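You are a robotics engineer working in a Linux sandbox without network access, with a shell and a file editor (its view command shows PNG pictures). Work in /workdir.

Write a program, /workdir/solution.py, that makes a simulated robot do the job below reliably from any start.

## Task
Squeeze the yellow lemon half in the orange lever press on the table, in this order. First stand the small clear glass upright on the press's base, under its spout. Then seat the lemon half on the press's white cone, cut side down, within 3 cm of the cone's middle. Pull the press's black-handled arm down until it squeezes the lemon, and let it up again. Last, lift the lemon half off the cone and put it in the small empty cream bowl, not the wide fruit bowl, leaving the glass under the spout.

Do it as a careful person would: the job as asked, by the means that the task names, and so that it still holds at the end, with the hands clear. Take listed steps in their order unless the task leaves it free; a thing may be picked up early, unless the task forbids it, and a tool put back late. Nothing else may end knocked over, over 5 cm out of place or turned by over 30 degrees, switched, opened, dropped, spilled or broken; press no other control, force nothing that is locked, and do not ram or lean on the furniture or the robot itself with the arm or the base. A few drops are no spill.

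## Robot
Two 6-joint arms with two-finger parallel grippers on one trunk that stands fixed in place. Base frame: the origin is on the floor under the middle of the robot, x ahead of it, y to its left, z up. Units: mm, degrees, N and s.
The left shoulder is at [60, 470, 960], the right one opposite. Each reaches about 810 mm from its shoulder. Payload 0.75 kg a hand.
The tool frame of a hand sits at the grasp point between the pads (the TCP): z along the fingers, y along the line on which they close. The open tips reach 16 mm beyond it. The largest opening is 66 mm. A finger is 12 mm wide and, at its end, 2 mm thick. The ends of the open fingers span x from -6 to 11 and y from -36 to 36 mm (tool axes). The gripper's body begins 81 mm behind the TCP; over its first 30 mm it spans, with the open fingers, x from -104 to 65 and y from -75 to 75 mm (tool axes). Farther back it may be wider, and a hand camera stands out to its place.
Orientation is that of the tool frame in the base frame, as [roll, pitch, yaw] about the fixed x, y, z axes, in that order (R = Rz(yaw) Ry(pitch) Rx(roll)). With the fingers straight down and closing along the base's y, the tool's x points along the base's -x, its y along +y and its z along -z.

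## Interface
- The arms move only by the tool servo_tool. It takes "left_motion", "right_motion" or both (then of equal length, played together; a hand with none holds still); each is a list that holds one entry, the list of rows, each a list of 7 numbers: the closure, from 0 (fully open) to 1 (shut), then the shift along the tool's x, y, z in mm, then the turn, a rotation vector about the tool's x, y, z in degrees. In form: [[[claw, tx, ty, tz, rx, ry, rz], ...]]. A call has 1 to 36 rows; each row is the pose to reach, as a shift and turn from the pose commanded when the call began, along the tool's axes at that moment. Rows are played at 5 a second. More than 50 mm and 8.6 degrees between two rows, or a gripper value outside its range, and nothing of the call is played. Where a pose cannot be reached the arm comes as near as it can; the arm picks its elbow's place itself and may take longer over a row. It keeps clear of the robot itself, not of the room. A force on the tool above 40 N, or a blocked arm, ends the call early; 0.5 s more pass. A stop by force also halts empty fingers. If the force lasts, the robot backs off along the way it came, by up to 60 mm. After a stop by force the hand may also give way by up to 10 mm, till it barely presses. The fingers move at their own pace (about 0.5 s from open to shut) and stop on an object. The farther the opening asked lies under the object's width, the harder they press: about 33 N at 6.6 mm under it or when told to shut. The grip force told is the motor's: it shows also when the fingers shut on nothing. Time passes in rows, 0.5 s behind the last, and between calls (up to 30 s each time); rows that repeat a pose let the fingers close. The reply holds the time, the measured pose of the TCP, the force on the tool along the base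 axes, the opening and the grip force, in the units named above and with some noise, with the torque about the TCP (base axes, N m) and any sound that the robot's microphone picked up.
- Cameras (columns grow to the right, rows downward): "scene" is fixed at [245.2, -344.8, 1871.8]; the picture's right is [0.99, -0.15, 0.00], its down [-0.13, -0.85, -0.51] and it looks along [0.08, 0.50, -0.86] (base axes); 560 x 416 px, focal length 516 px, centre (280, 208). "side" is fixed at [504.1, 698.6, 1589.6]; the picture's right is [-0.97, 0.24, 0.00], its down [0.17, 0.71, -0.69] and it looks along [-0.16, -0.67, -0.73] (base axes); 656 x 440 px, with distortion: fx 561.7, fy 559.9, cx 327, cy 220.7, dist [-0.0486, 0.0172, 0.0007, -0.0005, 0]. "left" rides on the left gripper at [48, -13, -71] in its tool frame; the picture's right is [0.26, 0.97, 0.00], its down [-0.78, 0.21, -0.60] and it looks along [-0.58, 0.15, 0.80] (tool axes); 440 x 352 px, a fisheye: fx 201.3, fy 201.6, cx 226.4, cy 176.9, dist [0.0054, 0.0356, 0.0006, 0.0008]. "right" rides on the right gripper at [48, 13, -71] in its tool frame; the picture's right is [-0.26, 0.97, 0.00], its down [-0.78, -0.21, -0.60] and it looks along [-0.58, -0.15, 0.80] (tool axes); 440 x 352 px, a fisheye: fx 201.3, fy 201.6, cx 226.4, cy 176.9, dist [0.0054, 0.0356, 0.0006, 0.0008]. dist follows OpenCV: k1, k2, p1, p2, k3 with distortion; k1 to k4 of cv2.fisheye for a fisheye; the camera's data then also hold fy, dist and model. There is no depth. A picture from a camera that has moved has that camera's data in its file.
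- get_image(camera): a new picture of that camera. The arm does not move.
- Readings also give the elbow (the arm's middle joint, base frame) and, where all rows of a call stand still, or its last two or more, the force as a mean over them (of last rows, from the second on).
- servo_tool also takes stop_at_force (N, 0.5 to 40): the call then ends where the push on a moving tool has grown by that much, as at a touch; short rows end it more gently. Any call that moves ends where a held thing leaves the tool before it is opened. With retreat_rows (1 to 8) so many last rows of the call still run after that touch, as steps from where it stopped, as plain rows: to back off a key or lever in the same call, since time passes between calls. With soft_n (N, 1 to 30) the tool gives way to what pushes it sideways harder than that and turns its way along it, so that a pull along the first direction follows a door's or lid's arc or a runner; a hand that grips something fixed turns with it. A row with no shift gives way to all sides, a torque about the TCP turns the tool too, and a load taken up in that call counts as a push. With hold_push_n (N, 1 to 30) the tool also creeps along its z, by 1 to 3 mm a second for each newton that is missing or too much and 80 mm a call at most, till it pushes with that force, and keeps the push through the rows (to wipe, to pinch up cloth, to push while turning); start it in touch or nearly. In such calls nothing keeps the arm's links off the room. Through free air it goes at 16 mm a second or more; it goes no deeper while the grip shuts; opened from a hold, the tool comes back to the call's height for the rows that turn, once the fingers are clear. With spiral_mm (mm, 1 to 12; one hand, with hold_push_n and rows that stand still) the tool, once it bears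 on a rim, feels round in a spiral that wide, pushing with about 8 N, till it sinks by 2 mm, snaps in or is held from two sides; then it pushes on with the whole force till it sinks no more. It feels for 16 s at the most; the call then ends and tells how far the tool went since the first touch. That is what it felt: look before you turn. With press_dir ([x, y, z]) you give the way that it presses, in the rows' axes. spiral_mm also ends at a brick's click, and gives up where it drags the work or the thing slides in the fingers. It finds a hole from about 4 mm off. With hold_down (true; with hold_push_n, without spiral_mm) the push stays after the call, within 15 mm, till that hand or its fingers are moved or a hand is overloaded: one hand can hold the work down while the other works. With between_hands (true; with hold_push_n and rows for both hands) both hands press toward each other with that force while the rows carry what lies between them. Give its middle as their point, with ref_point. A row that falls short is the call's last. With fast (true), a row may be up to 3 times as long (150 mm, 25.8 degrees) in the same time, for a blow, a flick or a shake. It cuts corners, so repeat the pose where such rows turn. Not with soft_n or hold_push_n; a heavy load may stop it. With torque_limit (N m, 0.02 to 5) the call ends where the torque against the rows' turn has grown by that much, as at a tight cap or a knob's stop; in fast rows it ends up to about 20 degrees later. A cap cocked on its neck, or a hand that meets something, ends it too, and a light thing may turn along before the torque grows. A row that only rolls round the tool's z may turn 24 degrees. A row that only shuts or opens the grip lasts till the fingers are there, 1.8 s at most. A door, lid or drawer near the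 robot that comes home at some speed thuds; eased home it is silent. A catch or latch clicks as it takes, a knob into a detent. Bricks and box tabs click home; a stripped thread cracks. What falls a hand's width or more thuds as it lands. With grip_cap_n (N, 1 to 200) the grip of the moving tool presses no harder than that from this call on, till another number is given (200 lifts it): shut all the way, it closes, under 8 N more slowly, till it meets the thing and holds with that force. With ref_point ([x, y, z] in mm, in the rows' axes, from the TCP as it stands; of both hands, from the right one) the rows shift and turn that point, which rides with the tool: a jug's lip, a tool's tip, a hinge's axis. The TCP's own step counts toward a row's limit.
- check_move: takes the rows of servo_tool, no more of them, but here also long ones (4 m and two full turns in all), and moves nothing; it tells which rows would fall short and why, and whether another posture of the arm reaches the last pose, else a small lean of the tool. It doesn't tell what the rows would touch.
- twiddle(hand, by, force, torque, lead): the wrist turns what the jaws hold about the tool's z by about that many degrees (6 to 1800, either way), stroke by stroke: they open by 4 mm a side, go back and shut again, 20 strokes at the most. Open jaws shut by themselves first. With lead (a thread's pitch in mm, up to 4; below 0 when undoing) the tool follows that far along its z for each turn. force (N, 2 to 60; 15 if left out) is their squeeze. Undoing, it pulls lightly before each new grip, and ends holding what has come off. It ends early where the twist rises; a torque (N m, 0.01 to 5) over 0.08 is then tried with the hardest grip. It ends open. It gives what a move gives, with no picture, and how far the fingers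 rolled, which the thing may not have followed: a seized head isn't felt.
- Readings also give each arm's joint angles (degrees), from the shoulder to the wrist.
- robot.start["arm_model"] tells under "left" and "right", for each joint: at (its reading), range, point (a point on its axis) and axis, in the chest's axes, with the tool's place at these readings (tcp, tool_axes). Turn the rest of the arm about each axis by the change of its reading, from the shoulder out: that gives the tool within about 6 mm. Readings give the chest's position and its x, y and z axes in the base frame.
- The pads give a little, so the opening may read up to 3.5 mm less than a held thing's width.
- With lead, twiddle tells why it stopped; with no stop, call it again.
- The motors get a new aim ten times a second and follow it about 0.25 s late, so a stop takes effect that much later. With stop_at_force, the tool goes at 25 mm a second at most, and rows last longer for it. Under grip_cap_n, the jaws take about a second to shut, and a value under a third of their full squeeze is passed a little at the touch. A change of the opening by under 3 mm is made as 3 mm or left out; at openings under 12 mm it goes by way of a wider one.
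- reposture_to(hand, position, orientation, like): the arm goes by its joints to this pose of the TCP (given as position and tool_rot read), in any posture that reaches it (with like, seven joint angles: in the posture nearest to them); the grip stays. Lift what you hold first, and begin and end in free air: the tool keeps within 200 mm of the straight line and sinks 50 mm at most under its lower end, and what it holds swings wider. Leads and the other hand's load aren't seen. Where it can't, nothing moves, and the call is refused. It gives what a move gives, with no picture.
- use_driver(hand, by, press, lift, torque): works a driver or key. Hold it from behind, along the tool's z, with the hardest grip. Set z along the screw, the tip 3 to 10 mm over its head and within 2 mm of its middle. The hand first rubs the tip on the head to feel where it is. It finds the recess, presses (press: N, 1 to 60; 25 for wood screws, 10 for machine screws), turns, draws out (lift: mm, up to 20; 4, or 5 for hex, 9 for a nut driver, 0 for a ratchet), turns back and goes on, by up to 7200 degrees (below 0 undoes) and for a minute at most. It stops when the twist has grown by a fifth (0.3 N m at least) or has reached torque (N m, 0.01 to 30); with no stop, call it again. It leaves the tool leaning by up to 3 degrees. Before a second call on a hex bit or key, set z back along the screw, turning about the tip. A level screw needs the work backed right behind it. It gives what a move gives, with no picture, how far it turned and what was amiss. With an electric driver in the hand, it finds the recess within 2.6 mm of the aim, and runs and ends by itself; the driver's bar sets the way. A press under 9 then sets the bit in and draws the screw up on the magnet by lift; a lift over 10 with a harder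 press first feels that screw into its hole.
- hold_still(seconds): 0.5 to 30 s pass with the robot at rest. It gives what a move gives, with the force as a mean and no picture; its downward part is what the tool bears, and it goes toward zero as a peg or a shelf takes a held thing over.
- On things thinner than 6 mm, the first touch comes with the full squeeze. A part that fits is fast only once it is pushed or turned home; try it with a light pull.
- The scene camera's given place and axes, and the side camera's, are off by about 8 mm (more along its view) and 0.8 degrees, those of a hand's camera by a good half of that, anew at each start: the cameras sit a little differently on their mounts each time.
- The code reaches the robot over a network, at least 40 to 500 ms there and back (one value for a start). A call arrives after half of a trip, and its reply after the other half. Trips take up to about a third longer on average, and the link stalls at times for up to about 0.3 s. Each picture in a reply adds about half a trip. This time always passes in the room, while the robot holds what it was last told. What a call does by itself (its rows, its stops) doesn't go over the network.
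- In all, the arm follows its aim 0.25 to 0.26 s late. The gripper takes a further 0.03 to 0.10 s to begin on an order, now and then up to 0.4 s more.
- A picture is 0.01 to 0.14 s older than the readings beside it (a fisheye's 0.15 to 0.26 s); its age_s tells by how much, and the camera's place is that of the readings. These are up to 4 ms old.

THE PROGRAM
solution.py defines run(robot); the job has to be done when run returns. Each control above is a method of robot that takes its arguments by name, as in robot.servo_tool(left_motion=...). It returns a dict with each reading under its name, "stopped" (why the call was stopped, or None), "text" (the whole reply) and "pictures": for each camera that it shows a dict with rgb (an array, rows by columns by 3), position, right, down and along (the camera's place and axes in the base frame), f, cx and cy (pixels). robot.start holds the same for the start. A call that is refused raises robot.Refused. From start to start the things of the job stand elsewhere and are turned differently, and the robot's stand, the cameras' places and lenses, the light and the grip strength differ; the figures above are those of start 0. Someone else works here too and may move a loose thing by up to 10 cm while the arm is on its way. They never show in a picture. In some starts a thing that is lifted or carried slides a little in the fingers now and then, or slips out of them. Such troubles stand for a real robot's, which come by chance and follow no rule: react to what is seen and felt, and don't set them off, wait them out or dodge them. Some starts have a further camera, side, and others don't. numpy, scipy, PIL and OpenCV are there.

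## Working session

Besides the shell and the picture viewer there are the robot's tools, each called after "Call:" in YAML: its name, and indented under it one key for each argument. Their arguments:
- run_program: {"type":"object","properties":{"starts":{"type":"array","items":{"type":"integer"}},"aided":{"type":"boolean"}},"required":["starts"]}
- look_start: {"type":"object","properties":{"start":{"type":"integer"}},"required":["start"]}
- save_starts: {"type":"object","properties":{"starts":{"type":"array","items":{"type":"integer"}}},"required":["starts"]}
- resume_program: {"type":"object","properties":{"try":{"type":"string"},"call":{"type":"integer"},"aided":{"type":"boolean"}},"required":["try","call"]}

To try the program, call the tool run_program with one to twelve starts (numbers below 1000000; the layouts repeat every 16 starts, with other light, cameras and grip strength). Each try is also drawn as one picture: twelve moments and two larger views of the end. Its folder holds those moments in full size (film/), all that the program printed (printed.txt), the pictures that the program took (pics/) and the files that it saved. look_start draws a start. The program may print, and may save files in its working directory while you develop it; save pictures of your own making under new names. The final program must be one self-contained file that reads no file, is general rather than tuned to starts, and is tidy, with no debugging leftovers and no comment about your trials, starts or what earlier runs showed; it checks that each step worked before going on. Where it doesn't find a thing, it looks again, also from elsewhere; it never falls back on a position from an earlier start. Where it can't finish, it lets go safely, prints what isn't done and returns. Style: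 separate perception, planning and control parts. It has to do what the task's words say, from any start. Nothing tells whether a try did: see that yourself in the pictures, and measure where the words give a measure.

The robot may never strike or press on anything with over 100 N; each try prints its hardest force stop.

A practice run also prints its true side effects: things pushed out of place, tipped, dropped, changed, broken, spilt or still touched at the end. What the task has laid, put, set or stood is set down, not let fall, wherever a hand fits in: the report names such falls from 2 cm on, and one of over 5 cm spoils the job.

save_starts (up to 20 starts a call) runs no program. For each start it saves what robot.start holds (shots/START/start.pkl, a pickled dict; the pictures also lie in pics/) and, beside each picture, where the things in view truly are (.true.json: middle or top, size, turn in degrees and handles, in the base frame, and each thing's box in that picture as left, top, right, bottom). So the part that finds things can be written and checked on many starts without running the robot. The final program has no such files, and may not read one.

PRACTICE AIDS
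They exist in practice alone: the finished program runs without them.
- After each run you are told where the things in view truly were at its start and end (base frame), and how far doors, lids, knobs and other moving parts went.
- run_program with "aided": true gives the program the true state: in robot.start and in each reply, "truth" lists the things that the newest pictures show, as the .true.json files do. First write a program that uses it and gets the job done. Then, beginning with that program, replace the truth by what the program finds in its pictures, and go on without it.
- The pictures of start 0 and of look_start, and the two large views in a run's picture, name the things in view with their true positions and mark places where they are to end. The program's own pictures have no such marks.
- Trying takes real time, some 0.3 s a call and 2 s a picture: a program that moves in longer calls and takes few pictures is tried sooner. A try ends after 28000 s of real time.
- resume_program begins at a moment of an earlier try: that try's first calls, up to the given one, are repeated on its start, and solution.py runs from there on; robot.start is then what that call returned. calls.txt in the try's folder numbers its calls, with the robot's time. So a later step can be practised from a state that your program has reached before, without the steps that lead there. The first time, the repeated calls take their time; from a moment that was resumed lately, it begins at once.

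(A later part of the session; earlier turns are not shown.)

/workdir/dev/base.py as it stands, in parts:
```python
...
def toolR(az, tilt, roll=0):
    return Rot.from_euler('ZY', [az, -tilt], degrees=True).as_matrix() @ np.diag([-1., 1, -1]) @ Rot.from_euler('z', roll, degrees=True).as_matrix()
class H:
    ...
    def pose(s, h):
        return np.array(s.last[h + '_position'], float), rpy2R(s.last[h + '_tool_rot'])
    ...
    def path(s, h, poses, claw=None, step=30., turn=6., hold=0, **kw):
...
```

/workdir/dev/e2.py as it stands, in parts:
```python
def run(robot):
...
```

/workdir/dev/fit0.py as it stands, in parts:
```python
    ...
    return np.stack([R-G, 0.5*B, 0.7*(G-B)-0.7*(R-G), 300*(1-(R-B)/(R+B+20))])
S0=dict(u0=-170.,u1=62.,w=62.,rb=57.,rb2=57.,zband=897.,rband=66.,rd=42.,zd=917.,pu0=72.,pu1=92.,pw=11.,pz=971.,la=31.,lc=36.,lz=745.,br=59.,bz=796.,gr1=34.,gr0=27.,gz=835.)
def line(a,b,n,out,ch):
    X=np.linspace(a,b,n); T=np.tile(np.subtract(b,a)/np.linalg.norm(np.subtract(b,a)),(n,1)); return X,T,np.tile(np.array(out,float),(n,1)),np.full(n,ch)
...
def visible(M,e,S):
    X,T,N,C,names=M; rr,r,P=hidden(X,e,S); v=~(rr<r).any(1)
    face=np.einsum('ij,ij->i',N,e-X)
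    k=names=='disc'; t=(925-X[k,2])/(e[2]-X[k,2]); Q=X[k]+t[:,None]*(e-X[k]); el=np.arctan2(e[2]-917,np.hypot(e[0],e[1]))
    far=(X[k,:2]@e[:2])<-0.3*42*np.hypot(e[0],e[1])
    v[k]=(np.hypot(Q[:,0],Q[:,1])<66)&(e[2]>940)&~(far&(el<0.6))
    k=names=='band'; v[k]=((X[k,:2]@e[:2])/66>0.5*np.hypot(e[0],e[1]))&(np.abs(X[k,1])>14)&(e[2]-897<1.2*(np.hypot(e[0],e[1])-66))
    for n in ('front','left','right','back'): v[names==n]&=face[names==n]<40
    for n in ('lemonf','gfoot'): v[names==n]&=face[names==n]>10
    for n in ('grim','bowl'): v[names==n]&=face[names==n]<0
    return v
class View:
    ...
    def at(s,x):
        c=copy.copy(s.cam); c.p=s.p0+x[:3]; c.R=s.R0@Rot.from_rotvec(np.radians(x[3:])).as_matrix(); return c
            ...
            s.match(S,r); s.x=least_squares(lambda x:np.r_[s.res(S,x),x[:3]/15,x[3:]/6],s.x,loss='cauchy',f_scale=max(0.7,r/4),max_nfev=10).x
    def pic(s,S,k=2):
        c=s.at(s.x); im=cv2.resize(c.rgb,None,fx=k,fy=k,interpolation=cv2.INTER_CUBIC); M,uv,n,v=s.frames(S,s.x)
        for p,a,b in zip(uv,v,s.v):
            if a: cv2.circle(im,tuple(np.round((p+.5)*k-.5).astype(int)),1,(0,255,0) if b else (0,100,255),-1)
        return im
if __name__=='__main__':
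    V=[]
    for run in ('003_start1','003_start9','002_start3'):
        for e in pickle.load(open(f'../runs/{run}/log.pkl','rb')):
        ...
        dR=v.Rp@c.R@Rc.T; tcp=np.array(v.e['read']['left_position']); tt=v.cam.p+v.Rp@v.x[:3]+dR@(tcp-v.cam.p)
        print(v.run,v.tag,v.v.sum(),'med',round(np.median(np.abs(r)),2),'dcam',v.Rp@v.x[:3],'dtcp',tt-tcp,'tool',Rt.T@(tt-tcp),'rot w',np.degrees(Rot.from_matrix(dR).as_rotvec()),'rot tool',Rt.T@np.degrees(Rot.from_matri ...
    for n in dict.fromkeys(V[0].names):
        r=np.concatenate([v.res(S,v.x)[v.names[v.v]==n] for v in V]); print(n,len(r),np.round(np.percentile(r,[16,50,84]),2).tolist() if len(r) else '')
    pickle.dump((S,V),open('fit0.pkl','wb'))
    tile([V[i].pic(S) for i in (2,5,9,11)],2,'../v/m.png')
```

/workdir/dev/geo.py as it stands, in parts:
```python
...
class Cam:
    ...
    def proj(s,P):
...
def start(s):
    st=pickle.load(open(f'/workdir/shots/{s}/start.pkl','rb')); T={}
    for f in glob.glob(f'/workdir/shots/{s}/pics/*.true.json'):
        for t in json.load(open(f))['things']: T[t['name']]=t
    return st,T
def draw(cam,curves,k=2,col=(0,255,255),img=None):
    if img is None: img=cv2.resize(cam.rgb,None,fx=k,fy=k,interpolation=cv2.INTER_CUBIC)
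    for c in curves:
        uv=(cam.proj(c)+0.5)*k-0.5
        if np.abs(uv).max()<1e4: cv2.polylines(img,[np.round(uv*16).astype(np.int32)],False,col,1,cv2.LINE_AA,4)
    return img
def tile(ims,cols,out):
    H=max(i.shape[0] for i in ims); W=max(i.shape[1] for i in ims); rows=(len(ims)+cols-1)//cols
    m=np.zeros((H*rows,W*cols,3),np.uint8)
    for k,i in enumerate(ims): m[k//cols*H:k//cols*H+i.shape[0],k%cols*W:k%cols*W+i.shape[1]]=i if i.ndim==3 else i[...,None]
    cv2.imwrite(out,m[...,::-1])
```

View /workdir/v/m.png

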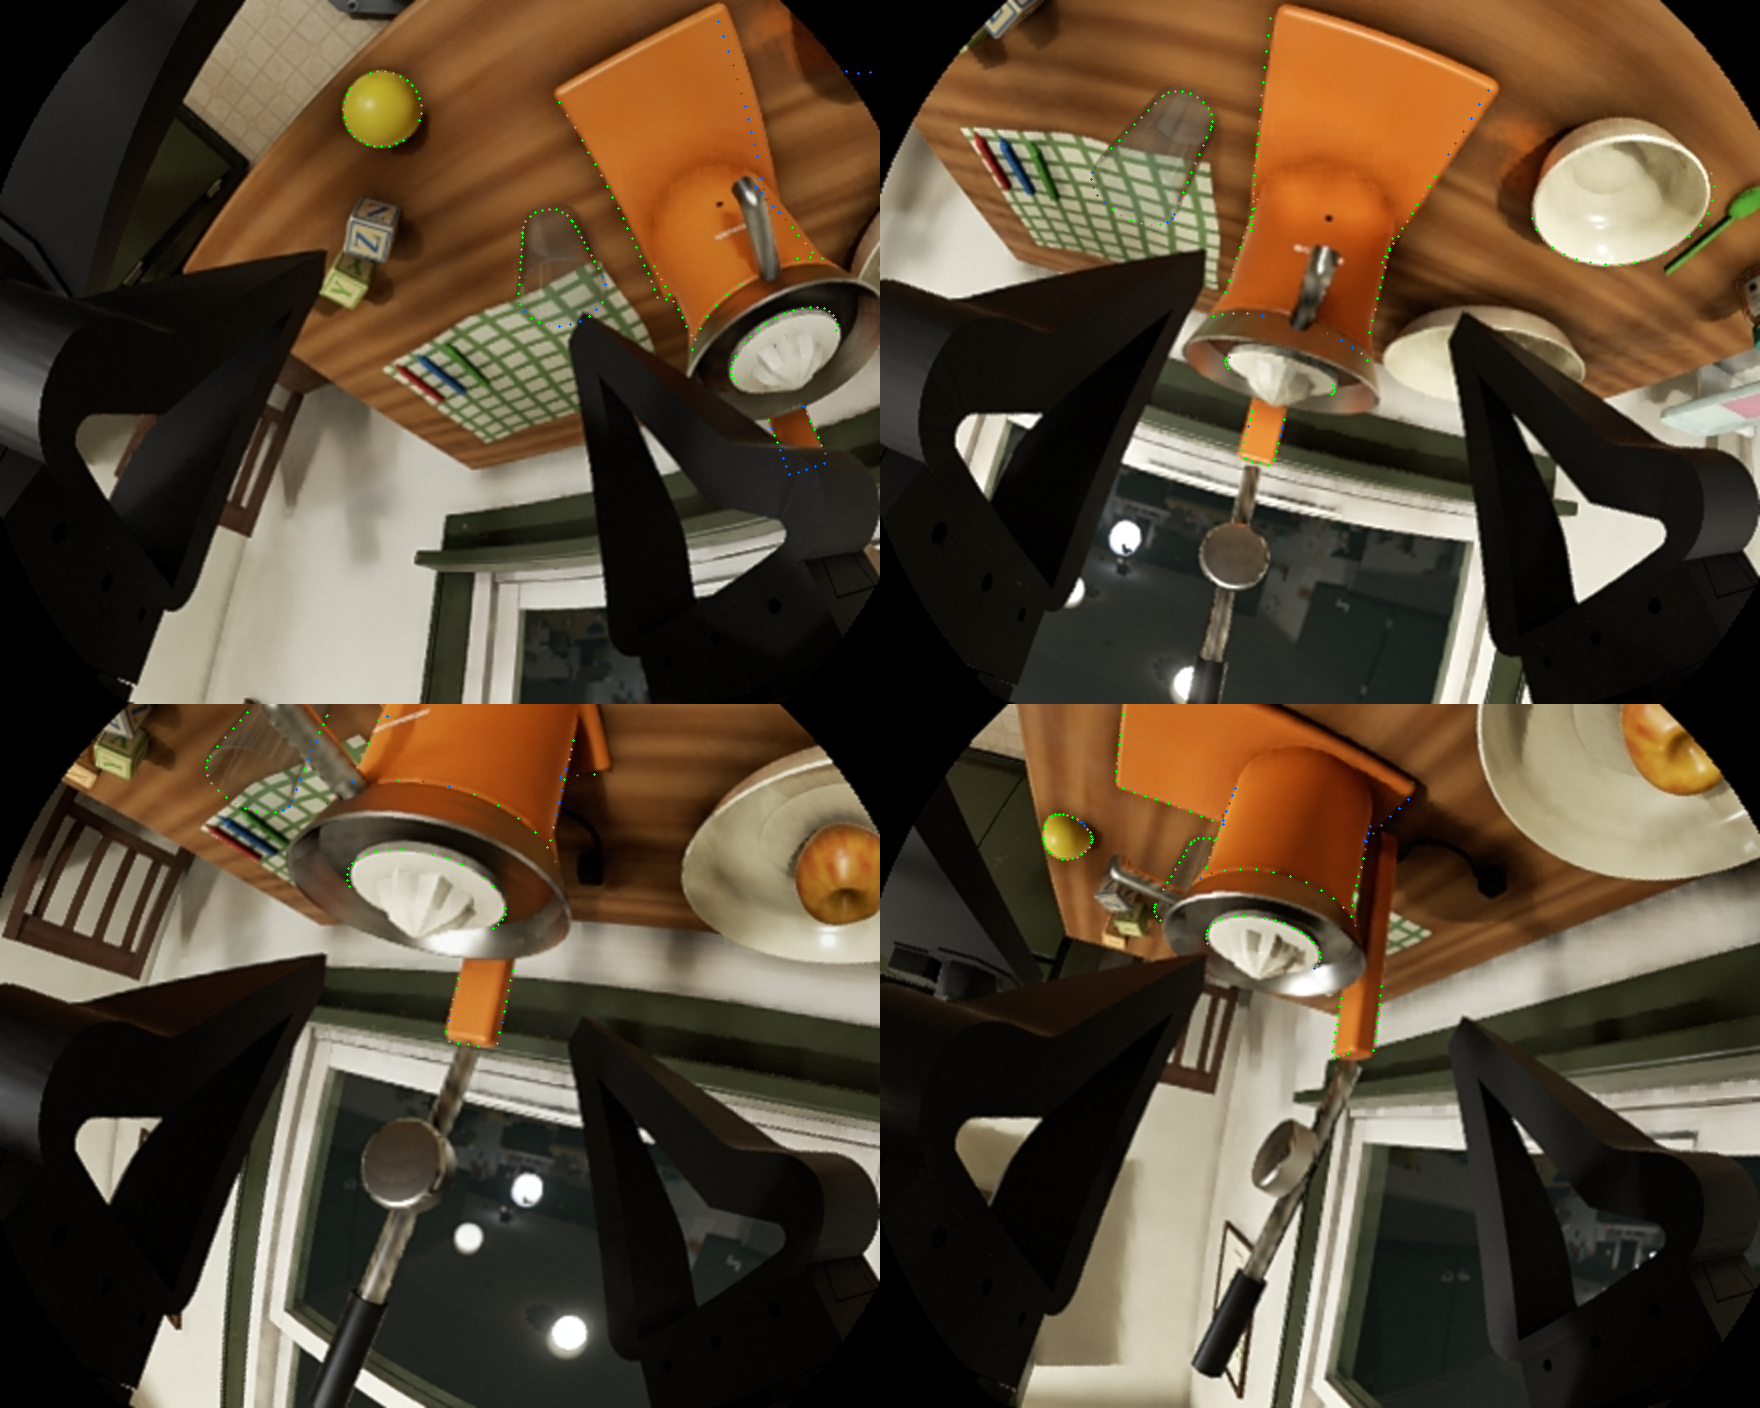

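```bash
cd /workdir/dev; python3 - <<'E'
s=open('fit0.py').read()
s=s.replace("S0=dict(u0=-170.,u1=62.,w=62.,rb=57.,rb2=57.,zband=897.,rband=66.,rd=42.,zd=917.,pu0=72.,pu1=92.,pw=11.,","S0=dict(u0=-170.,u1=70.,w=70.,rb=60.,rb2=57.,zband=897.,rband=65.,rd=41.,zd=915.,pu0=72.,pu1=92.,pw=14.,").replace("gr0=27.","gr0=25.")
s=s.replace("for n in ('front','left','right','back'): v[names==n]&=face[names==n]<40","for n in ('front','left','right','back'): v[names==n]&=face[names==n]<0.35*(e[2]-760)")
s=s.replace("for i in (2,5,9,11)],2,","for i in (1,4,7,18,23,34)],3,").replace("def pic(s,S,k=2)","def pic(s,S,k=1.4)")
s=s.replace("print(v.run,v.tag,v.v.sum(),'med',round(np.median(np.abs(r)),2),'dcam',v.Rp@v.x[:3],'dtcp',tt-tcp,'tool',Rt.T@(tt-tcp),'rot w',np.degrees(Rot.from_matrix(dR).as_rotvec()),'rot tool',","print(v.run[-2:],v.tag,v.v.sum(),round(np.median(np.abs(r)),2),'dtcp',tt-tcp,'rw',np.degrees(Rot.from_matrix(dR).as_rotvec()),'rt',")
open('fit0.py','w').write(s)
E
python3 fit0.py
```

```text
{'u0': -170.5, 'u1': 70.9, 'w': 69.8, 'rb': 60.3, 'rb2': 56.5, 'zband': 896.5, 'rband': 63.9, 'rd': 40.4, 'zd': 914.2, 'pu0': 73.8, 'pu1': 90.8, 'pw': 14.9, 'pz': 974.4, 'la': 30.3, 'lc': 35.8, 'lz': 745.4, 'br': 59.3, 'bz': 796.6, 'gr1': 33.8, 'gr0': 21.9, 'gz': 836.7}
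{'u0': -170.5, 'u1': 71.0, 'w': 69.7, 'rb': 60.4, 'rb2': 56.4, 'zband': 896.2, 'rband': 63.6, 'rd': 40.4, 'zd': 914.0, 'pu0': 74.1, 'pu1': 90.7, 'pw': 15.1, 'pz': 977.2, 'la': 30.3, 'lc': 35.4, 'lz': 745.9, 'br': 59.4, 'bz': 796.6, 'gr1': 33.6, 'gr0': 21.8, 'gz': 837.3}
{'u0': -170.5, 'u1': 71.0, 'w': 69.6, 'rb': 60.2, 'rb2': 56.5, 'zband': 895.8, 'rband': 63.4, 'rd': 40.3, 'zd': 914.0, 'pu0': 74.2, 'pu1': 90.7, 'pw': 15.1, 'pz': 977.3, 'la': 30.2, 'lc': 35.0, 'lz': 746.1, 'br': 59.4, 'bz': 796.6, 'gr1': 33.4, 'gr0': 21.8, 'gz': 837.5}
{'u0': -170.5, 'u1': 70.9, 'w': 69.6, 'rb': 60.2, 'rb2': 56.4, 'zband': 895.6, 'rband': 63.2, 'rd': 40.3, 'zd': 913.9, 'pu0': 74.3, 'pu1': 90.7, 'pw': 15.2, 'pz': 977.2, 'la': 30.2, 'lc': 34.7, 'lz': 746.4, 'br': 59.4, 'bz': 796.5, 'gr1': 33.3, 'gr0': 21.8, 'gz': 837.7}
t1 v0 207 0.32 dtcp [-5.6  0.5  2. ] rw [-1.8  0.   1.6] rt [ 1.4 -1.1 -1.6]
t1 v1 179 0.29 dtcp [-4.3  4.   4.3] rw [-2.3  0.8  1.3] rt [ 1.8 -1.2 -1.6]
t1 v2 160 0.23 dtcp [-6.2 -1.7  5. ] rw [-1.5  0.5  1.7] rt [ 0.8 -1.  -2. ]
t1 v3 99 0.25 dtcp [-0.6 -4.1  7.5] rw [-0.5  2.   2. ] rt [ 0.7  0.7 -2.7]
t1 v4 134 0.43 dtcp [-5.7 -3.5  4.7] rw [-1.8  1.8  2. ] rt [ 0.8  0.7 -3.1]
t1 v5 144 0.34 dtcp [-10.5  -0.7  -0.1] rw [-2.9  0.4  1.1] rt [ 1.7  0.4 -2.6]
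t1 v6 120 0.24 dtcp [-11.   -1.3  -1.5] rw [-2.7  0.7  1.2] rt [ 0.9  0.8 -2.8]
t1 v7 94 0.31 dtcp [-10.8  -2.2  -0.3] rw [-2.8  0.2  1.2] rt [ 0.9  0.3 -2.9]
t1 v10 87 0.25 dtcp [-1.5  6.5  8.8] rw [-2.3  1.1  1.3] rt [ 0.8 -0.7 -2.7]
t1 v11 78 0.37 dtcp [1.3 5.1 7.2] rw [-1.3  2.   2.3] rt [-0.3  0.6 -3.2]
t1 v12 146 0.27 dtcp [-1.2  3.5  7.5] rw [-0.6  0.3  2.6] rt [-1.  -0.4 -2.5]
t1 v13 129 0.26 dtcp [0.2 3.4 8.5] rw [0.2 0.5 2.9] rt [-1.6  0.4 -2.4]
t1 v14 109 0.21 dtcp [0.9 5.1 7.5] rw [1.1 0.7 3.1] rt [-2.   1.2 -2.4]
t1 v15 134 0.32 dtcp [-0.1  2.5  9.6] rw [0.4 0.5 2.7] rt [-1.8  0.3 -2.1]
t1 v16 161 0.29 dtcp [-4.3  1.5  4.3] rw [-1.7 -0.3  2.1] rt [ 0.2 -1.4 -2.4]
t1 v17 123 0.34 dtcp [-1.7  2.3  3.7] rw [-1.7 -0.   2.5] rt [-0.1 -1.  -2.9]
t1 f0 116 0.2 dtcp [-1.1  4.6 11. ] rw [-1.7  0.2  0.9] rt [ 1.3  0.2 -1.5]
t9 v0 213 0.25 dtcp [-2.4 -1.9 -8.2] rw [-1.8  0.7 -1.6] rt [ 1.8 -0.6  1.6]
t9 v1 165 0.24 dtcp [ 0.2 -3.8 -6.6] rw [-0.9  0.9 -1.6] rt [ 1.5 -0.1  1.4]
t9 v2 147 0.18 dtcp [ 1.4 -5.8 -7.1] rw [-0.4  0.5 -1.1] rt [ 0.9 -0.   0.9]
t9 v3 69 0.36 dtcp [ 11.4 -10.3  -3.9] rw [2.1 1.4 0.4] rt [-0.2  2.6 -0.3]
t9 v4 98 0.35 dtcp [11.7 -1.2 -2.8] rw [0.7 1.6 1. ] rt [-0.5  1.8 -0.9]
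t9 v5 137 0.28 dtcp [ 6.1  6.9 -7.3] rw [0.4 0.6 0.1] rt [-0.4  0.6  0.2]
t9 v6 100 0.21 dtcp [ 7.9  9.3 -5.4] rw [0.8 0.9 0.4] rt [-0.8  0.9  0.4]
t9 v7 71 0.29 dtcp [ 5.7  4.  -4.5] rw [0.6 0.9 0.8] rt [-1.   0.9 -0.1]
t9 v10 89 0.19 dtcp [ 5.9 -1.1  4.7] rw [-0.6 -0.  -0.2] rt [ 0.4 -0.4 -0.2]
t9 v11 89 0.34 dtcp [11.9  0.6  3.7] rw [-0.6  0.6  0.8] rt [-0.1  0.  -1.2]
t9 v12 136 0.22 dtcp [ 7.  -3.4  2.8] rw [-1.7 -0.4  0.1] rt [ 0.5 -1.7 -0.4]
t9 v13 128 0.34 dtcp [ 5.6 -3.8  7.7] rw [-2.4 -1.3 -0.2] rt [-0.4 -2.6  0.5]
t9 v14 98 0.31 dtcp [ 7.3 -5.2 12.4] rw [-1.  -1.2  1.3] rt [-1.7 -1.2 -0.1]
t9 v15 92 0.32 dtcp [ 0.5 -4.  12.9] rw [-2.2 -2.1  0. ] rt [-1.  -2.5  1.3]
t9 v16 132 0.21 dtcp [ 4.9 -3.  -2.9] rw [-1.7  0.3 -0.5] rt [ 1.6 -1.  -0.1]
t9 v17 101 0.34 dtcp [ 9.5 -0.6 -0.6] rw [-0.5  0.3  0.7] rt [ 0.1 -0.1 -1. ]
t9 f0 99 0.25 dtcp [-3.   2.7  3.2] rw [-1.7 -0.6 -1. ] rt [ 2.  -0.6  0.3]
t3 a 214 0.24 dtcp [  3.3   8.8 -10.7] rw [1.5 1.1 1.6] rt [-0.2  1.9 -1.6]
t3 b 148 0.25 dtcp [  7.4   3.8 -11.5] rw [2.2 1.4 1.8] rt [-0.4  2.6 -1.7]
t3 c 55 0.32 dtcp [ -6.2  -3.2 -13.2] rw [ 2.3 -5.   2.8] rt [-6.  -1.   0.8]
t3 d 127 0.27 dtcp [  7.8   2.9 -12.8] rw [1.2 1.3 1.5] rt [-0.5  1.7 -1.5]
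t3 e 110 0.25 dtcp [13.7  6.1 -9.7] rw [0.3 1.1 3. ] rt [-2.1  1.1 -2.2]
t3 f 170 0.21 dtcp [  2.3   7.  -12. ] rw [2.1 1.2 1.3] rt [ 1.   2.2 -1.3]
front 206 [-0.27, 0.0, 0.27]
right 475 [-0.18, 0.03, 0.31]
left 315 [-0.28, -0.03, 0.14]
back 44 [-0.68, -0.08, 0.7]
body 512 [-0.94, 0.0, 0.48]
band 300 [-0.41, 0.0, 0.42]
disc 861 [-0.49, -0.01, 0.31]
post 393 [-0.35, 0.0, 0.35]
ptop 106 [-1.11, -0.01, 2.2]
lemon 306 [-0.41, -0.01, 0.21]
lemonf 234 [-0.11, 0.14, 0.55]
bowl 225 [-0.39, -0.04, 0.33]
gside 500 [-1.35, -0.15, 1.28]
gfoot 281 [-0.45, 0.38, 1.51]
grim 250 [-1.35, -0.05, 0.93]
```

```bash
cd /workdir/dev; cat > t4.py <<'E'
from fit0 import *
S,V=pickle.load(open('fit0.pkl','rb'))
def plane(c,o,ax,us,zs,k):
    U,Z=np.meshgrid(np.arange(us[0],us[1],1/k),np.arange(zs[1],zs[0],-1/k)); P=np.array(o)+U[...,None]*np.array(ax)+Z[...,None]*np.array([0,0,1.])
    uv=c.proj(P).astype(np.float32); im=cv2.remap(c.rgb,uv[...,0],uv[...,1],cv2.INTER_CUBIC); ov=im.copy()
    for u in range(us[0],us[1],20):
        x=int((u-us[0])*k); cv2.line(ov,(x,0),(x,9999),(0,255,255),1)
    for z in range(zs[0],zs[1],20):
        y=int((zs[1]-z)*k); cv2.line(ov,(0,y),(9999,y),(0,255,255),1)
    im=cv2.addWeighted(im,0.8,ov,0.2,0)
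    for u in range(us[0],us[1],20): cv2.putText(im,str(u),(int((u-us[0])*k),10),0,0.35,(0,255,255))
    for z in range(zs[0],zs[1],20): cv2.putText(im,str(z),(0,int((zs[1]-z)*k)),0,0.35,(0,255,255))
    return im
if __name__=='__main__':
    ims=[]
    for v in V:
        if v.run=='003_start1' and v.tag in('v13','v15','v11'): ims.append(plane(v.at(v.x),[0,0,0],[1,0,0],(-140,120),(840,1240),2.3))
    tile(ims,3,'../v/m.png')
E
python3 t4.py
```

```text
(no output)
```

View /workdir/v/m.png

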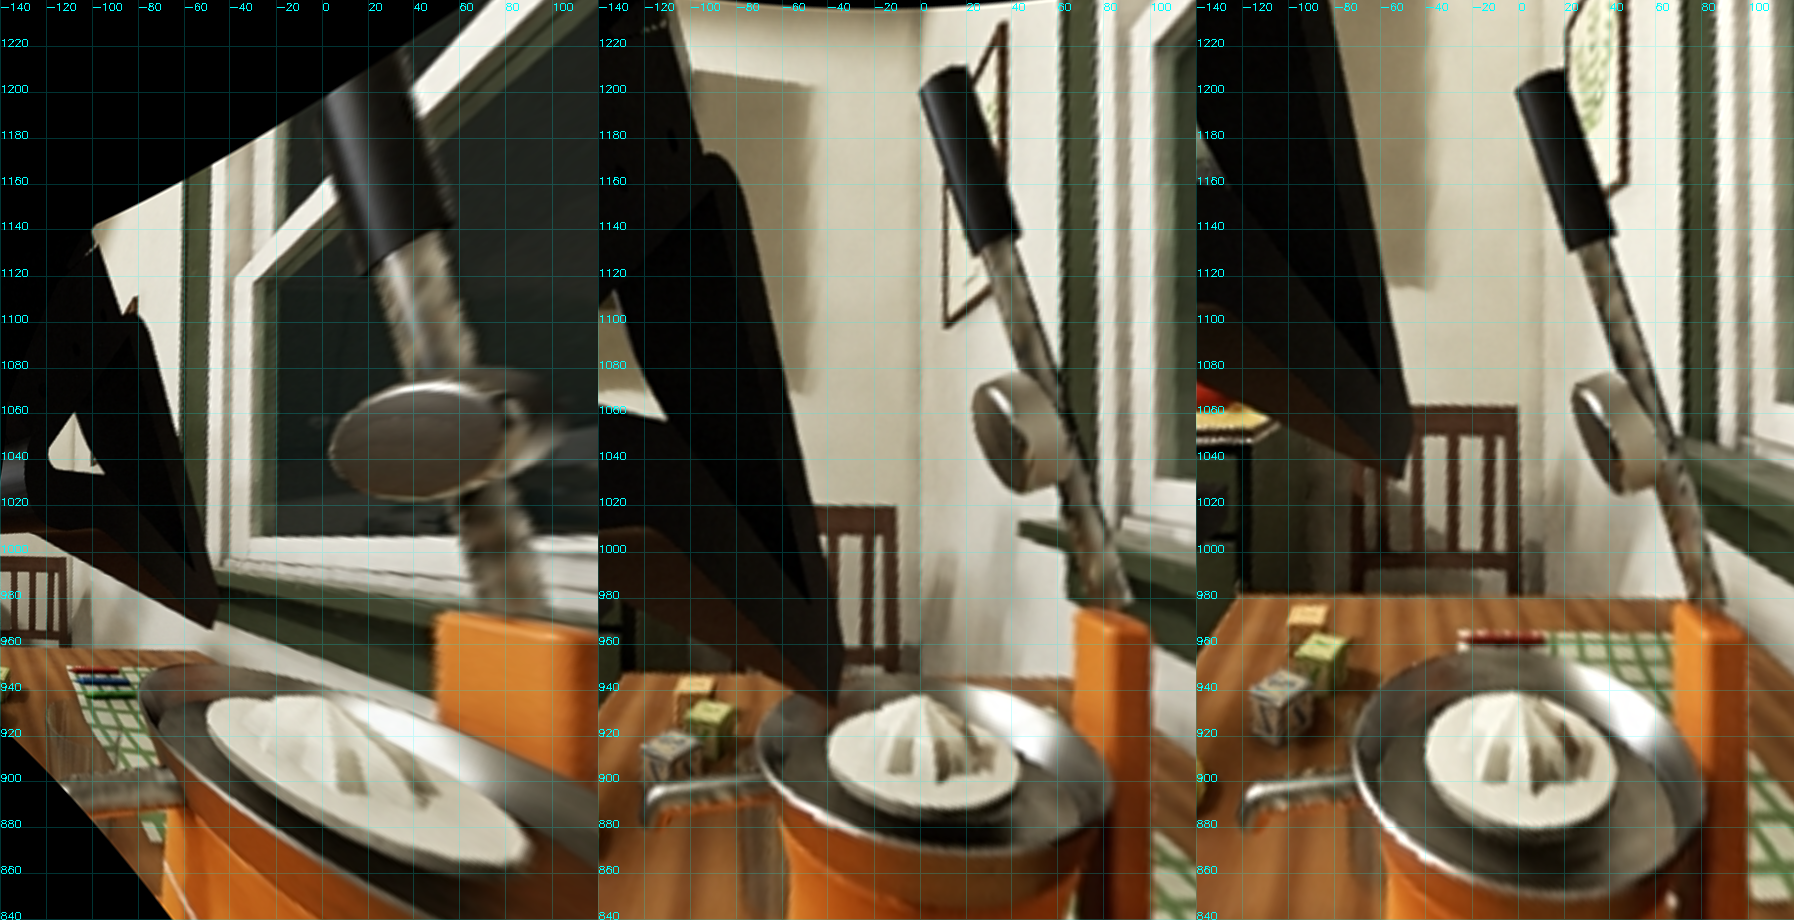

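```bash
cd /workdir/dev; cat > t5.py <<'E'
from geo import *
def toolcam(e,hand='left'):
    c=Cam(e['pic']); r=e['read']; Rt=Rot.from_euler('xyz',r[hand+'_tool_rot'],degrees=True).as_matrix()
    c.p=Rt.T@(c.p-np.array(r[hand+'_position'])); c.R=Rt.T@c.R; return c
if __name__=='__main__':
  ims=[]
  for run,tags in (('003_start1',('v1','f0.6')),('003_start9',('v1','f0.6'))):
    for e in pickle.load(open(f'../runs/{run}/log.pkl','rb')):
        if e['tag'] in tags:
            c=toolcam(e); w=e['read']['left_grip_width']/2; print(c.p,c.R[:,2]*100,c.fx,c.cx,c.cy)
            c.rgb=(255*(c.rgb/255)**0.55).astype(np.uint8)
            cur=[]
            for s in (-1,1): cur+=[np.array([[-6,s*w,-20],[-6,s*w,16],[6,s*w,16],[6,s*w,-20]])]
            k=4; ims.append(draw(c,cur,k)[90*k:250*k,110*k:340*k])
  tile(ims,2,'../v/m.png')
E
python3 t5.py
```

```text
[ 48.2 -12.4 -70.1] [-57.7  15.3  80.2] 201.3 226.4 176.9
[ 47.8 -12.4 -70.1] [-57.7  15.4  80.2] 201.3 226.4 176.9
[ 48.2 -13.3 -70.3] [-57.6  15.4  80.3] 201.3 226.4 176.9
[ 48.6 -12.4 -70.4] [-57.5  15.5  80.3] 201.3 226.4 176.9
```

View /workdir/v/m.png

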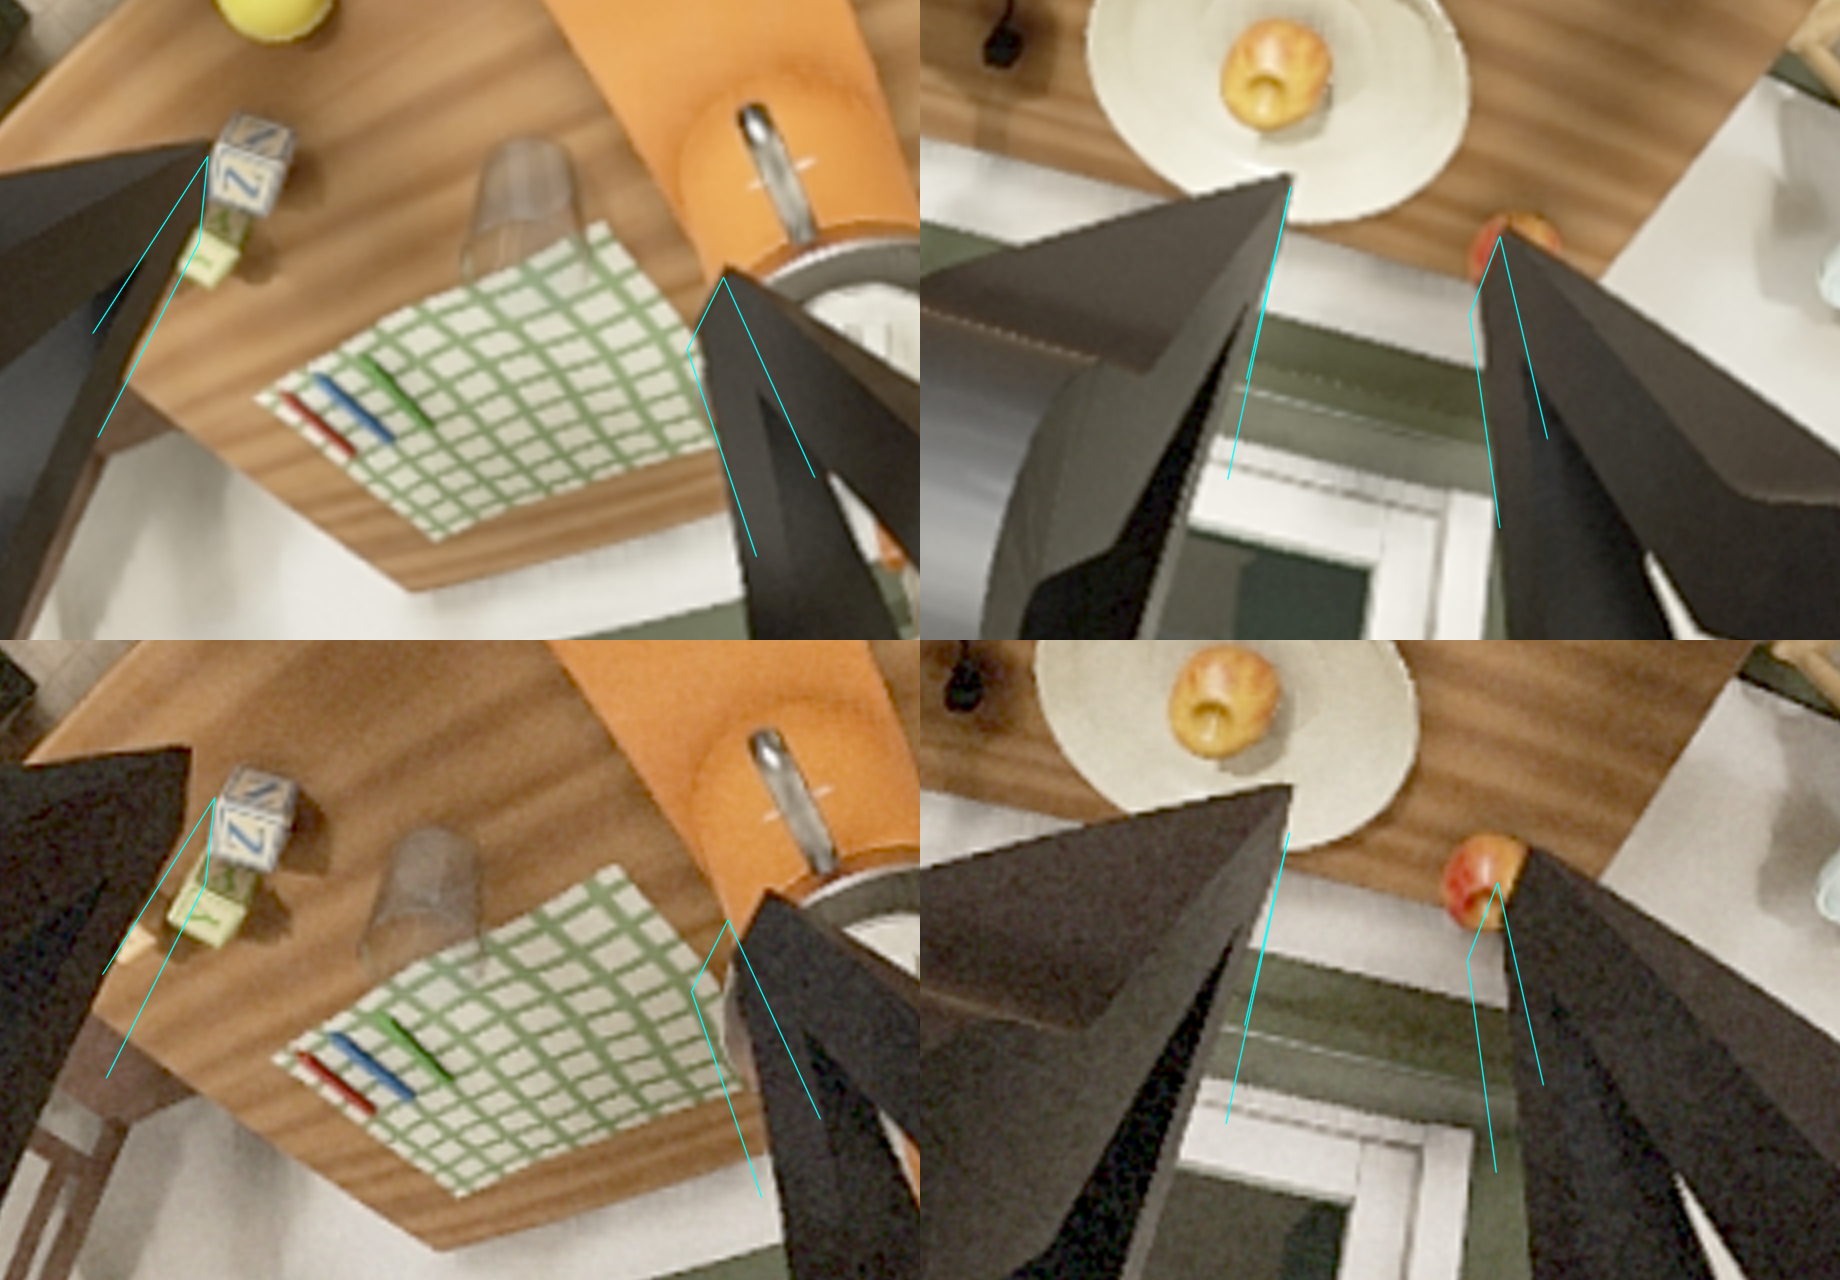

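```bash
cd /workdir/dev; cat > fing0.py <<'E'
from geo import *
from t5 import toolcam
from scipy.ndimage import map_coordinates, gaussian_filter
from scipy.optimize import least_squares
from scipy.sparse import lil_matrix
import copy
F0=dict(xa=7.,xb=-5.,xc=-8.,yc=0.,t=1.,xd=12.,yd=25.)
def fmodel(F,w):
    X=[];T=[];N=[]
    for s in (-1,1):
        for a,b,n,o in (((F['xa']-2,w,16),(F['xb']+2,w,16),5,(0,0,1)),((F['xb'],w,16),(F['xc'],w+F['yc'],-40),14,(-1,-1,0)),((F['xa'],w+F['t'],16),(F['xd'],w+F['yd'],-20),14,(1,1,1))):
            a=np.array(a,float)*[1,s,1]; b=np.array(b,float)*[1,s,1]; f=np.linspace(0 if n==5 else 0.06,1,n)[:,None]
            X.append(a+f*(b-a)); T.append(np.tile((b-a)/np.linalg.norm(b-a),(n,1))); N.append(np.tile(np.array(o,float)*[1,s,1],(n,1)))
    return np.concatenate(X),np.concatenate(T),np.concatenate(N)
class FV:
    def __init__(s,cam,w): s.cam=cam; s.w=w/2; s.I=np.log(cam.rgb.astype(np.float32).max(2)+25)
    def at(s,x):
        c=copy.copy(s.cam); c.p=c.p+x[:3]; c.R=c.R@Rot.from_rotvec(np.radians(x[3:])).as_matrix(); return c
    def fr(s,F,x):
        c=s.at(x); X,T,N=fmodel(F,s.w); uv=c.proj(X); t=c.proj(X+T)-uv; n=np.c_[-t[:,1],t[:,0]]; n/=np.linalg.norm(n,axis=1,keepdims=True)
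        n*=np.sign(np.einsum('ij,ij->i',n,c.proj(X+N)-uv))[:,None]; return uv,n
    def match(s,F,x,rng):
        uv,n=s.fr(F,x); d=np.arange(-rng-1.5,rng+1.51,0.5); P=uv[:,None]+d[None,:,None]*n[:,None]
        f=map_coordinates(s.I,[P[...,1],P[...,0]],order=1,mode='nearest'); g=gaussian_filter(f,(0,1.6),order=(0,1))*2
        i=g[:,3:-3].argmax(1)+3; k=np.arange(len(i)); 
        g2=gaussian_filter(np.exp(f),(0,1.6),order=(0,1)); i=np.clip(i+np.stack([g2[k,np.clip(i+j,0,len(d)-1)] for j in (-1,0,1,2)],1).argmax(1)-1,1,len(d)-2)
        a,b,c=g2[k,i-1],g2[k,i],g2[k,i+1]
        s.q=uv+(d[i]+0.5*np.clip(0.5*(a-c)/(a-2*b+c-1e-6),-1,1))[:,None]*n; s.n=n; s.v=g[k,i]>0.15
    def res(s,F,x): return np.einsum('ij,ij->i',s.at(x).proj(fmodel(F,s.w)[0])-s.q,s.n)[s.v]
G=[];names=[]
for s in range(16):
    st,T=start(s)
    for h in ('left','right'): G.append([FV(toolcam(dict(pic=st['pictures'][h],read=st),h),st[h+'_grip_width'])]); names.append(f'{s}{h[0]}')
for run,s in (('003_start1',1),('003_start9',9),('002_start3',3)):
    for e in pickle.load(open(f'../runs/{run}/log.pkl','rb')):
        if e['cam']=='left' and e['tag'] in ('v0','v1','v2','v3','v16','v17','f0','f0.3','f0.6','a','b','c'):
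            c=copy.copy(G[2*s][0].cam); c.rgb=e['pic']['rgb']; G[2*s].append(FV(c,e['read']['left_grip_width']))
print(np.mean([g[0].cam.p for g in G[::2]],0).round(2).tolist(),np.std([g[0].cam.p for g in G[::2]],0).round(2).tolist(),np.mean([g[0].cam.p for g in G[1::2]],0).round(2).tolist(),{g[0].cam.fx for g in G})
F=dict(F0); keys=list(F); X=np.zeros((len(G),6)); pr=np.array([5,5,5,.5,.5,.5])/0.5
for i,g in enumerate(G):
    for r in (14,10,6,4):
        for v in g: v.match(F,X[i],r)
        X[i]=least_squares(lambda x:np.concatenate([v.res(F,x) for v in g]+[x/pr*r/2]),X[i],loss='cauchy',f_scale=r/3).x
for it in range(5):
    for i,g in enumerate(G):
        for v in g: v.match(F,X[i],6 if it<3 else 3)
    K=len(keys)
    def f(z): return np.concatenate([v.res(dict(zip(keys,z)),z[K+6*i:][:6]) for i,g in enumerate(G) for v in g]+[(z[:K]-list(F0.values()))/20,(z[K:].reshape(-1,6)/pr).ravel()])
    z=np.r_[[F[k] for k in keys],X.ravel()]; sp=lil_matrix((len(f(z)),len(z))); sp[:,:K]=1; o=0
    for i,g in enumerate(G): m=sum(v.v.sum() for v in g); sp[o:o+m,K+6*i:K+6*i+6]=1; o+=m
    for j in range(len(z)): sp[o+j,j]=1
    z=least_squares(f,z,jac_sparsity=sp,loss='cauchy',f_scale=0.7,max_nfev=25,x_scale='jac').x; F=dict(zip(keys,z)); X=z[K:].reshape(-1,6)
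    print({k:round(float(x),2) for k,x in F.items()},X.mean(0),X.std(0))
for i,g in enumerate(G):
    r=np.concatenate([v.res(F,X[i]) for v in g])
    if i%2==0 or i<8: print(names[i],len(r),np.percentile(np.abs(r),[50,90]).round(2).tolist(),X[i])
R=np.full((len(G[18]),66),np.nan)
for j,v in enumerate(G[18]): R[j,v.v]=v.res(F,X[18])
print(np.nanmedian(R,0))
E
python3 fing0.py
```

```text
[48.08, -12.74, -70.35] [0.31, 0.29, 0.17] [47.91, 12.8, -70.11] {201.3}
{'xa': 6.78, 'xb': -4.06, 'xc': -9.5, 'yc': 0.21, 't': 0.9, 'xd': 12.34, 'yd': 25.22} [ 3.1  0.2  0.4 -2.4 -0.2  0.5] [4.5 4.4 5.4 1.5 2.7 1. ]
{'xa': 6.8, 'xb': -4.05, 'xc': -10.06, 'yc': 0.36, 't': 0.85, 'xd': 12.45, 'yd': 25.05} [ 3.   0.2  0.5 -2.3 -0.2  0.5] [4.5 4.4 5.4 1.4 2.7 1. ]
{'xa': 6.84, 'xb': -4.03, 'xc': -10.5, 'yc': 0.51, 't': 0.75, 'xd': 12.59, 'yd': 24.73} [ 3.   0.1  0.5 -2.3 -0.2  0.4] [4.5 4.4 5.3 1.4 2.7 1. ]
{'xa': 6.84, 'xb': -3.99, 'xc': -10.94, 'yc': 0.65, 't': 0.72, 'xd': 12.68, 'yd': 24.45} [ 3.   0.1  0.5 -2.3 -0.2  0.4] [4.5 4.4 5.3 1.3 2.7 1. ]
{'xa': 6.84, 'xb': -3.94, 'xc': -11.5, 'yc': 0.86, 't': 0.72, 'xd': 12.87, 'yd': 23.95} [ 2.9  0.1  0.6 -2.3 -0.2  0.4] [4.5 4.4 5.3 1.3 2.7 1. ]
0l 60 [0.29, 1.57] [ 2.8  3.3  1.8 -1.3 -1.7 -0.2]
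0r 64 [0.36, 1.64] [-4.9 -3.1 13.1 -4.7  0.2  2.8]
1l 604 [0.33, 1.19] [ 2.1  3.4 -1.3 -0.7 -2.1 -0.2]
1r 56 [0.15, 0.51] [ 9.9 -6.5 -8.6 -2.4  3.1  0.5]
2l 62 [0.32, 1.77] [-1.9  2.1 -4.9 -0.7 -0.2 -0.3]
2r 57 [0.21, 0.83] [ 1.3 -3.3  2.9 -2.9  2.3  0.5]
3l 233 [0.34, 1.83] [-0.8  4.2 12.8 -4.5 -2.8 -1.3]
3r 57 [0.2, 0.78] [ 9.6 -4.  -1.4 -2.4  3.5 -0. ]
4l 62 [0.28, 0.92] [ 9.9  5.6 -4.2 -3.  -4.2 -0.5]
5l 59 [0.33, 1.49] [10.6  6.   3.2 -3.5 -4.2  0. ]
6l 65 [0.34, 1.31] [-1.   2.1  5.  -1.  -1.4 -0.2]
7l 65 [0.33, 0.66] [ 4.5  2.5 -6.  -1.6 -2.5 -0.4]
8l 63 [0.33, 1.03] [-0.8  1.7  4.1 -1.6 -2.6 -0.7]
9l 562 [0.28, 1.98] [-7.2  0.8  8.  -1.  -0.4  0.1]
10l 63 [0.3, 0.73] [ 9.3  6.   5.6 -2.8 -3.4  0.1]
11l 64 [0.2, 0.45] [ 4.9  5.3 -1.2 -2.6 -2.   0.3]
12l 64 [0.51, 2.58] [ 2.1  5.4  6.7 -0.2 -6.9 -0.6]
13l 64 [0.25, 0.58] [ 5.5  3.4 -2.7 -1.6 -2.1 -0.4]
14l 64 [0.32, 2.09] [-1.3  4.2 -5.6 -0.5 -0.4 -0.1]
15l 63 [0.19, 0.58] [ 7.2  5.7  2.3 -2.9 -2.6 -0.2]
[-0.6 -0.4 -0.4 -0.6 -0.4  0.1  0.2  0.1  0.2  0.2  0.2  0.2  0.2  0.2  0.1  0.1  0.1  0.1  0.1 -0.4 -0.3 -0.4 -0.2 -0.1  0.1  0.   0.3  0.4  0.6  0.7  0.9  0.7  1.4  0.2  0.2  0.2  0.3  0.2  0.5
 -0.1 -0.4 -1.  -1.4 -2.2 -2.7 -3.  -3.2 -3.3 -1.5 -1.7 -1.7 -2.   0.2  0.1 -0.  -0.1 -0.1 -0.1 -0.  -0.1 -0.2 -0.3 -0.1 -0.1 -0.3 -0.4]
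```

```bash
cd /workdir/dev; sed -i 's/(F\[.xc.\],w+F\[.yc.\],-40),14/(F["xc"],w+F["yc"],-8),10/; s/(F\[.xd.\],w+F\[.yd.\],-20),14/(F["xd"],w+F["yd"],-15),12/; s/xc=-8.,yc=0.,t=1.,xd=12.,yd=25./xc=-6.,yc=0.,t=1.,xd=11.,yd=21./; s/c.R=c.R@Rot.from_rotvec(np.radians(x\[3:\])).as_matrix(); return c/return c/; s/,66),np.nan/,54),np.nan/; s/0 if n==5 else 0.06/0 if n==5 else 0.1/' fing0.py; python3 fing0.py
```

```text
[48.08, -12.74, -70.35] [0.31, 0.29, 0.17] [47.91, 12.8, -70.11] {201.3}
{'xa': 7.19, 'xb': -3.59, 'xc': -9.08, 'yc': 1.14, 't': 0.14, 'xd': 11.37, 'yd': 20.1} [-1.1 -0.4 -1.4  0.   0.   0. ] [4.  2.5 4.9 0.  0.  0. ]
{'xa': 7.14, 'xb': -3.37, 'xc': -10.24, 'yc': 1.56, 't': 0.2, 'xd': 11.51, 'yd': 19.58} [-1.  -0.4 -1.5  0.   0.   0. ] [4.  2.5 4.9 0.  0.  0. ]
{'xa': 7.07, 'xb': -3.35, 'xc': -10.81, 'yc': 1.85, 't': 0.47, 'xd': 11.7, 'yd': 19.11} [-1.  -0.4 -1.6  0.   0.   0. ] [4.  2.5 5.  0.  0.  0. ]
{'xa': 7.04, 'xb': -3.33, 'xc': -11.1, 'yc': 2.0, 't': 0.6, 'xd': 11.86, 'yd': 18.63} [-1.  -0.4 -1.6  0.   0.   0. ] [4.  2.6 5.  0.  0.  0. ]
{'xa': 6.99, 'xb': -3.33, 'xc': -11.32, 'yc': 2.12, 't': 0.77, 'xd': 12.01, 'yd': 18.18} [-1.  -0.4 -1.6  0.   0.   0. ] [4.  2.6 5.  0.  0.  0. ]
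0l 48 [0.18, 0.45] [-0.   0.5  1.9  0.   0.   0. ]
0r 50 [0.14, 1.75] [-10.2  -4.6   6.9   0.    0.    0. ]
1l 517 [0.15, 0.57] [-0.  -0.2 -1.5  0.   0.   0. ]
1r 41 [0.19, 0.34] [  5.3  -1.3 -11.3   0.    0.    0. ]
2l 50 [0.19, 0.38] [-3.3  1.8 -5.7  0.   0.   0. ]
2r 47 [0.16, 0.56] [-3.4 -0.2  1.   0.   0.   0. ]
3l 202 [0.41, 0.88] [-6.5  1.2  9.6  0.   0.   0. ]
3r 45 [0.11, 0.3] [ 4.9  1.9 -3.7  0.   0.   0. ]
4l 52 [0.28, 0.69] [ 4.2 -1.4 -6.9  0.   0.   0. ]
5l 48 [0.14, 1.49] [ 4.8 -0.6 -0.2  0.   0.   0. ]
6l 53 [0.14, 0.32] [-3.  -0.2  4.5  0.   0.   0. ]
7l 53 [0.16, 0.47] [ 0.9 -1.8 -6.9  0.   0.   0. ]
8l 52 [0.35, 0.76] [-4.2 -2.2  3.7  0.   0.   0. ]
9l 506 [0.14, 0.6] [-8.6  0.3  7.2  0.   0.   0. ]
10l 52 [0.17, 0.68] [4.7 0.6 3.  0.  0.  0. ]
11l 52 [0.28, 1.67] [ 0.5  2.3 -3.9  0.   0.   0. ]
12l 53 [0.31, 0.83] [-1.5 -6.   7.2  0.   0.   0. ]
13l 51 [0.13, 0.45] [ 2.2 -0.1 -4.   0.   0.   0. ]
14l 53 [0.12, 0.26] [-2.4  3.4 -6.2  0.   0.   0. ]
15l 53 [0.16, 0.66] [ 2.7  2.  -0.5  0.   0.   0. ]
[ 0.2  0.2  0.2 -0.   0.1  0.1  0.1 -0.  -0.1  0.1  0.1 -0.   0.1 -0.1 -0.1 -0.   0.1 -0.  -0.1  0.1  0.4  0.1  0.2  0.4  0.3  0.6  0.3  0.   0.   0.  -0.  -0.1 -0.  -0.1 -0.1  0.   0.1 -0.  -0.
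  0.  -0.1 -0.2  0.2 -0.  -0.1 -0.3 -0.3 -0.3 -0.3 -0.5 -0.6 -0.7 -0.7 -0.6]
```

```bash
cd /workdir; cat > dev/e3.py <<'E'
def run(robot):
    h = H(robot); L = 'left'; rec=[]
    orig=robot.servo_tool
    class W:
        def servo_tool(s,**k):
            r=orig(**k); rec.append((k,{a:b for a,b in r.items() if a not in('pictures','truth','text')})); return r
    h.r=W(); rng=np.random.default_rng(1)
    for p,az,t in (([300,250,1050],-40,30),([300,50,950],-55,35),([290,-20,850],-55,50),([300,50,980],-55,50),([440,200,1030],-40,50),([400,150,1150],0,75),([380,300,900],-25,25)):
        h.path(L,[(p,toolR(az,t))])
        for k in range(16):
            d=rng.normal(size=3)*[12,4,1.5,25][k%4]; w=rng.normal(size=3)*[1.5,0.5,0.2,2][k%4]
            q,Q=h.pose(L); d=np.clip(q+d,np.array(p)-25,np.array(p)+25)-q
            h.path(L,[(q+d,Rot.from_rotvec(np.radians(w)).as_matrix()@(Q if k%4!=3 else toolR(az,t)))],step=15,hold=k%3)
        h.path(L,[h.pose(L)],hold=10)
    pickle.dump(({a:b for a,b in robot.start.items() if a not in('pictures','truth','text')},rec),open('rec.pkl','wb'))
E
cat dev/base.py dev/e3.py > solution.py
```

```text
(no output)
```

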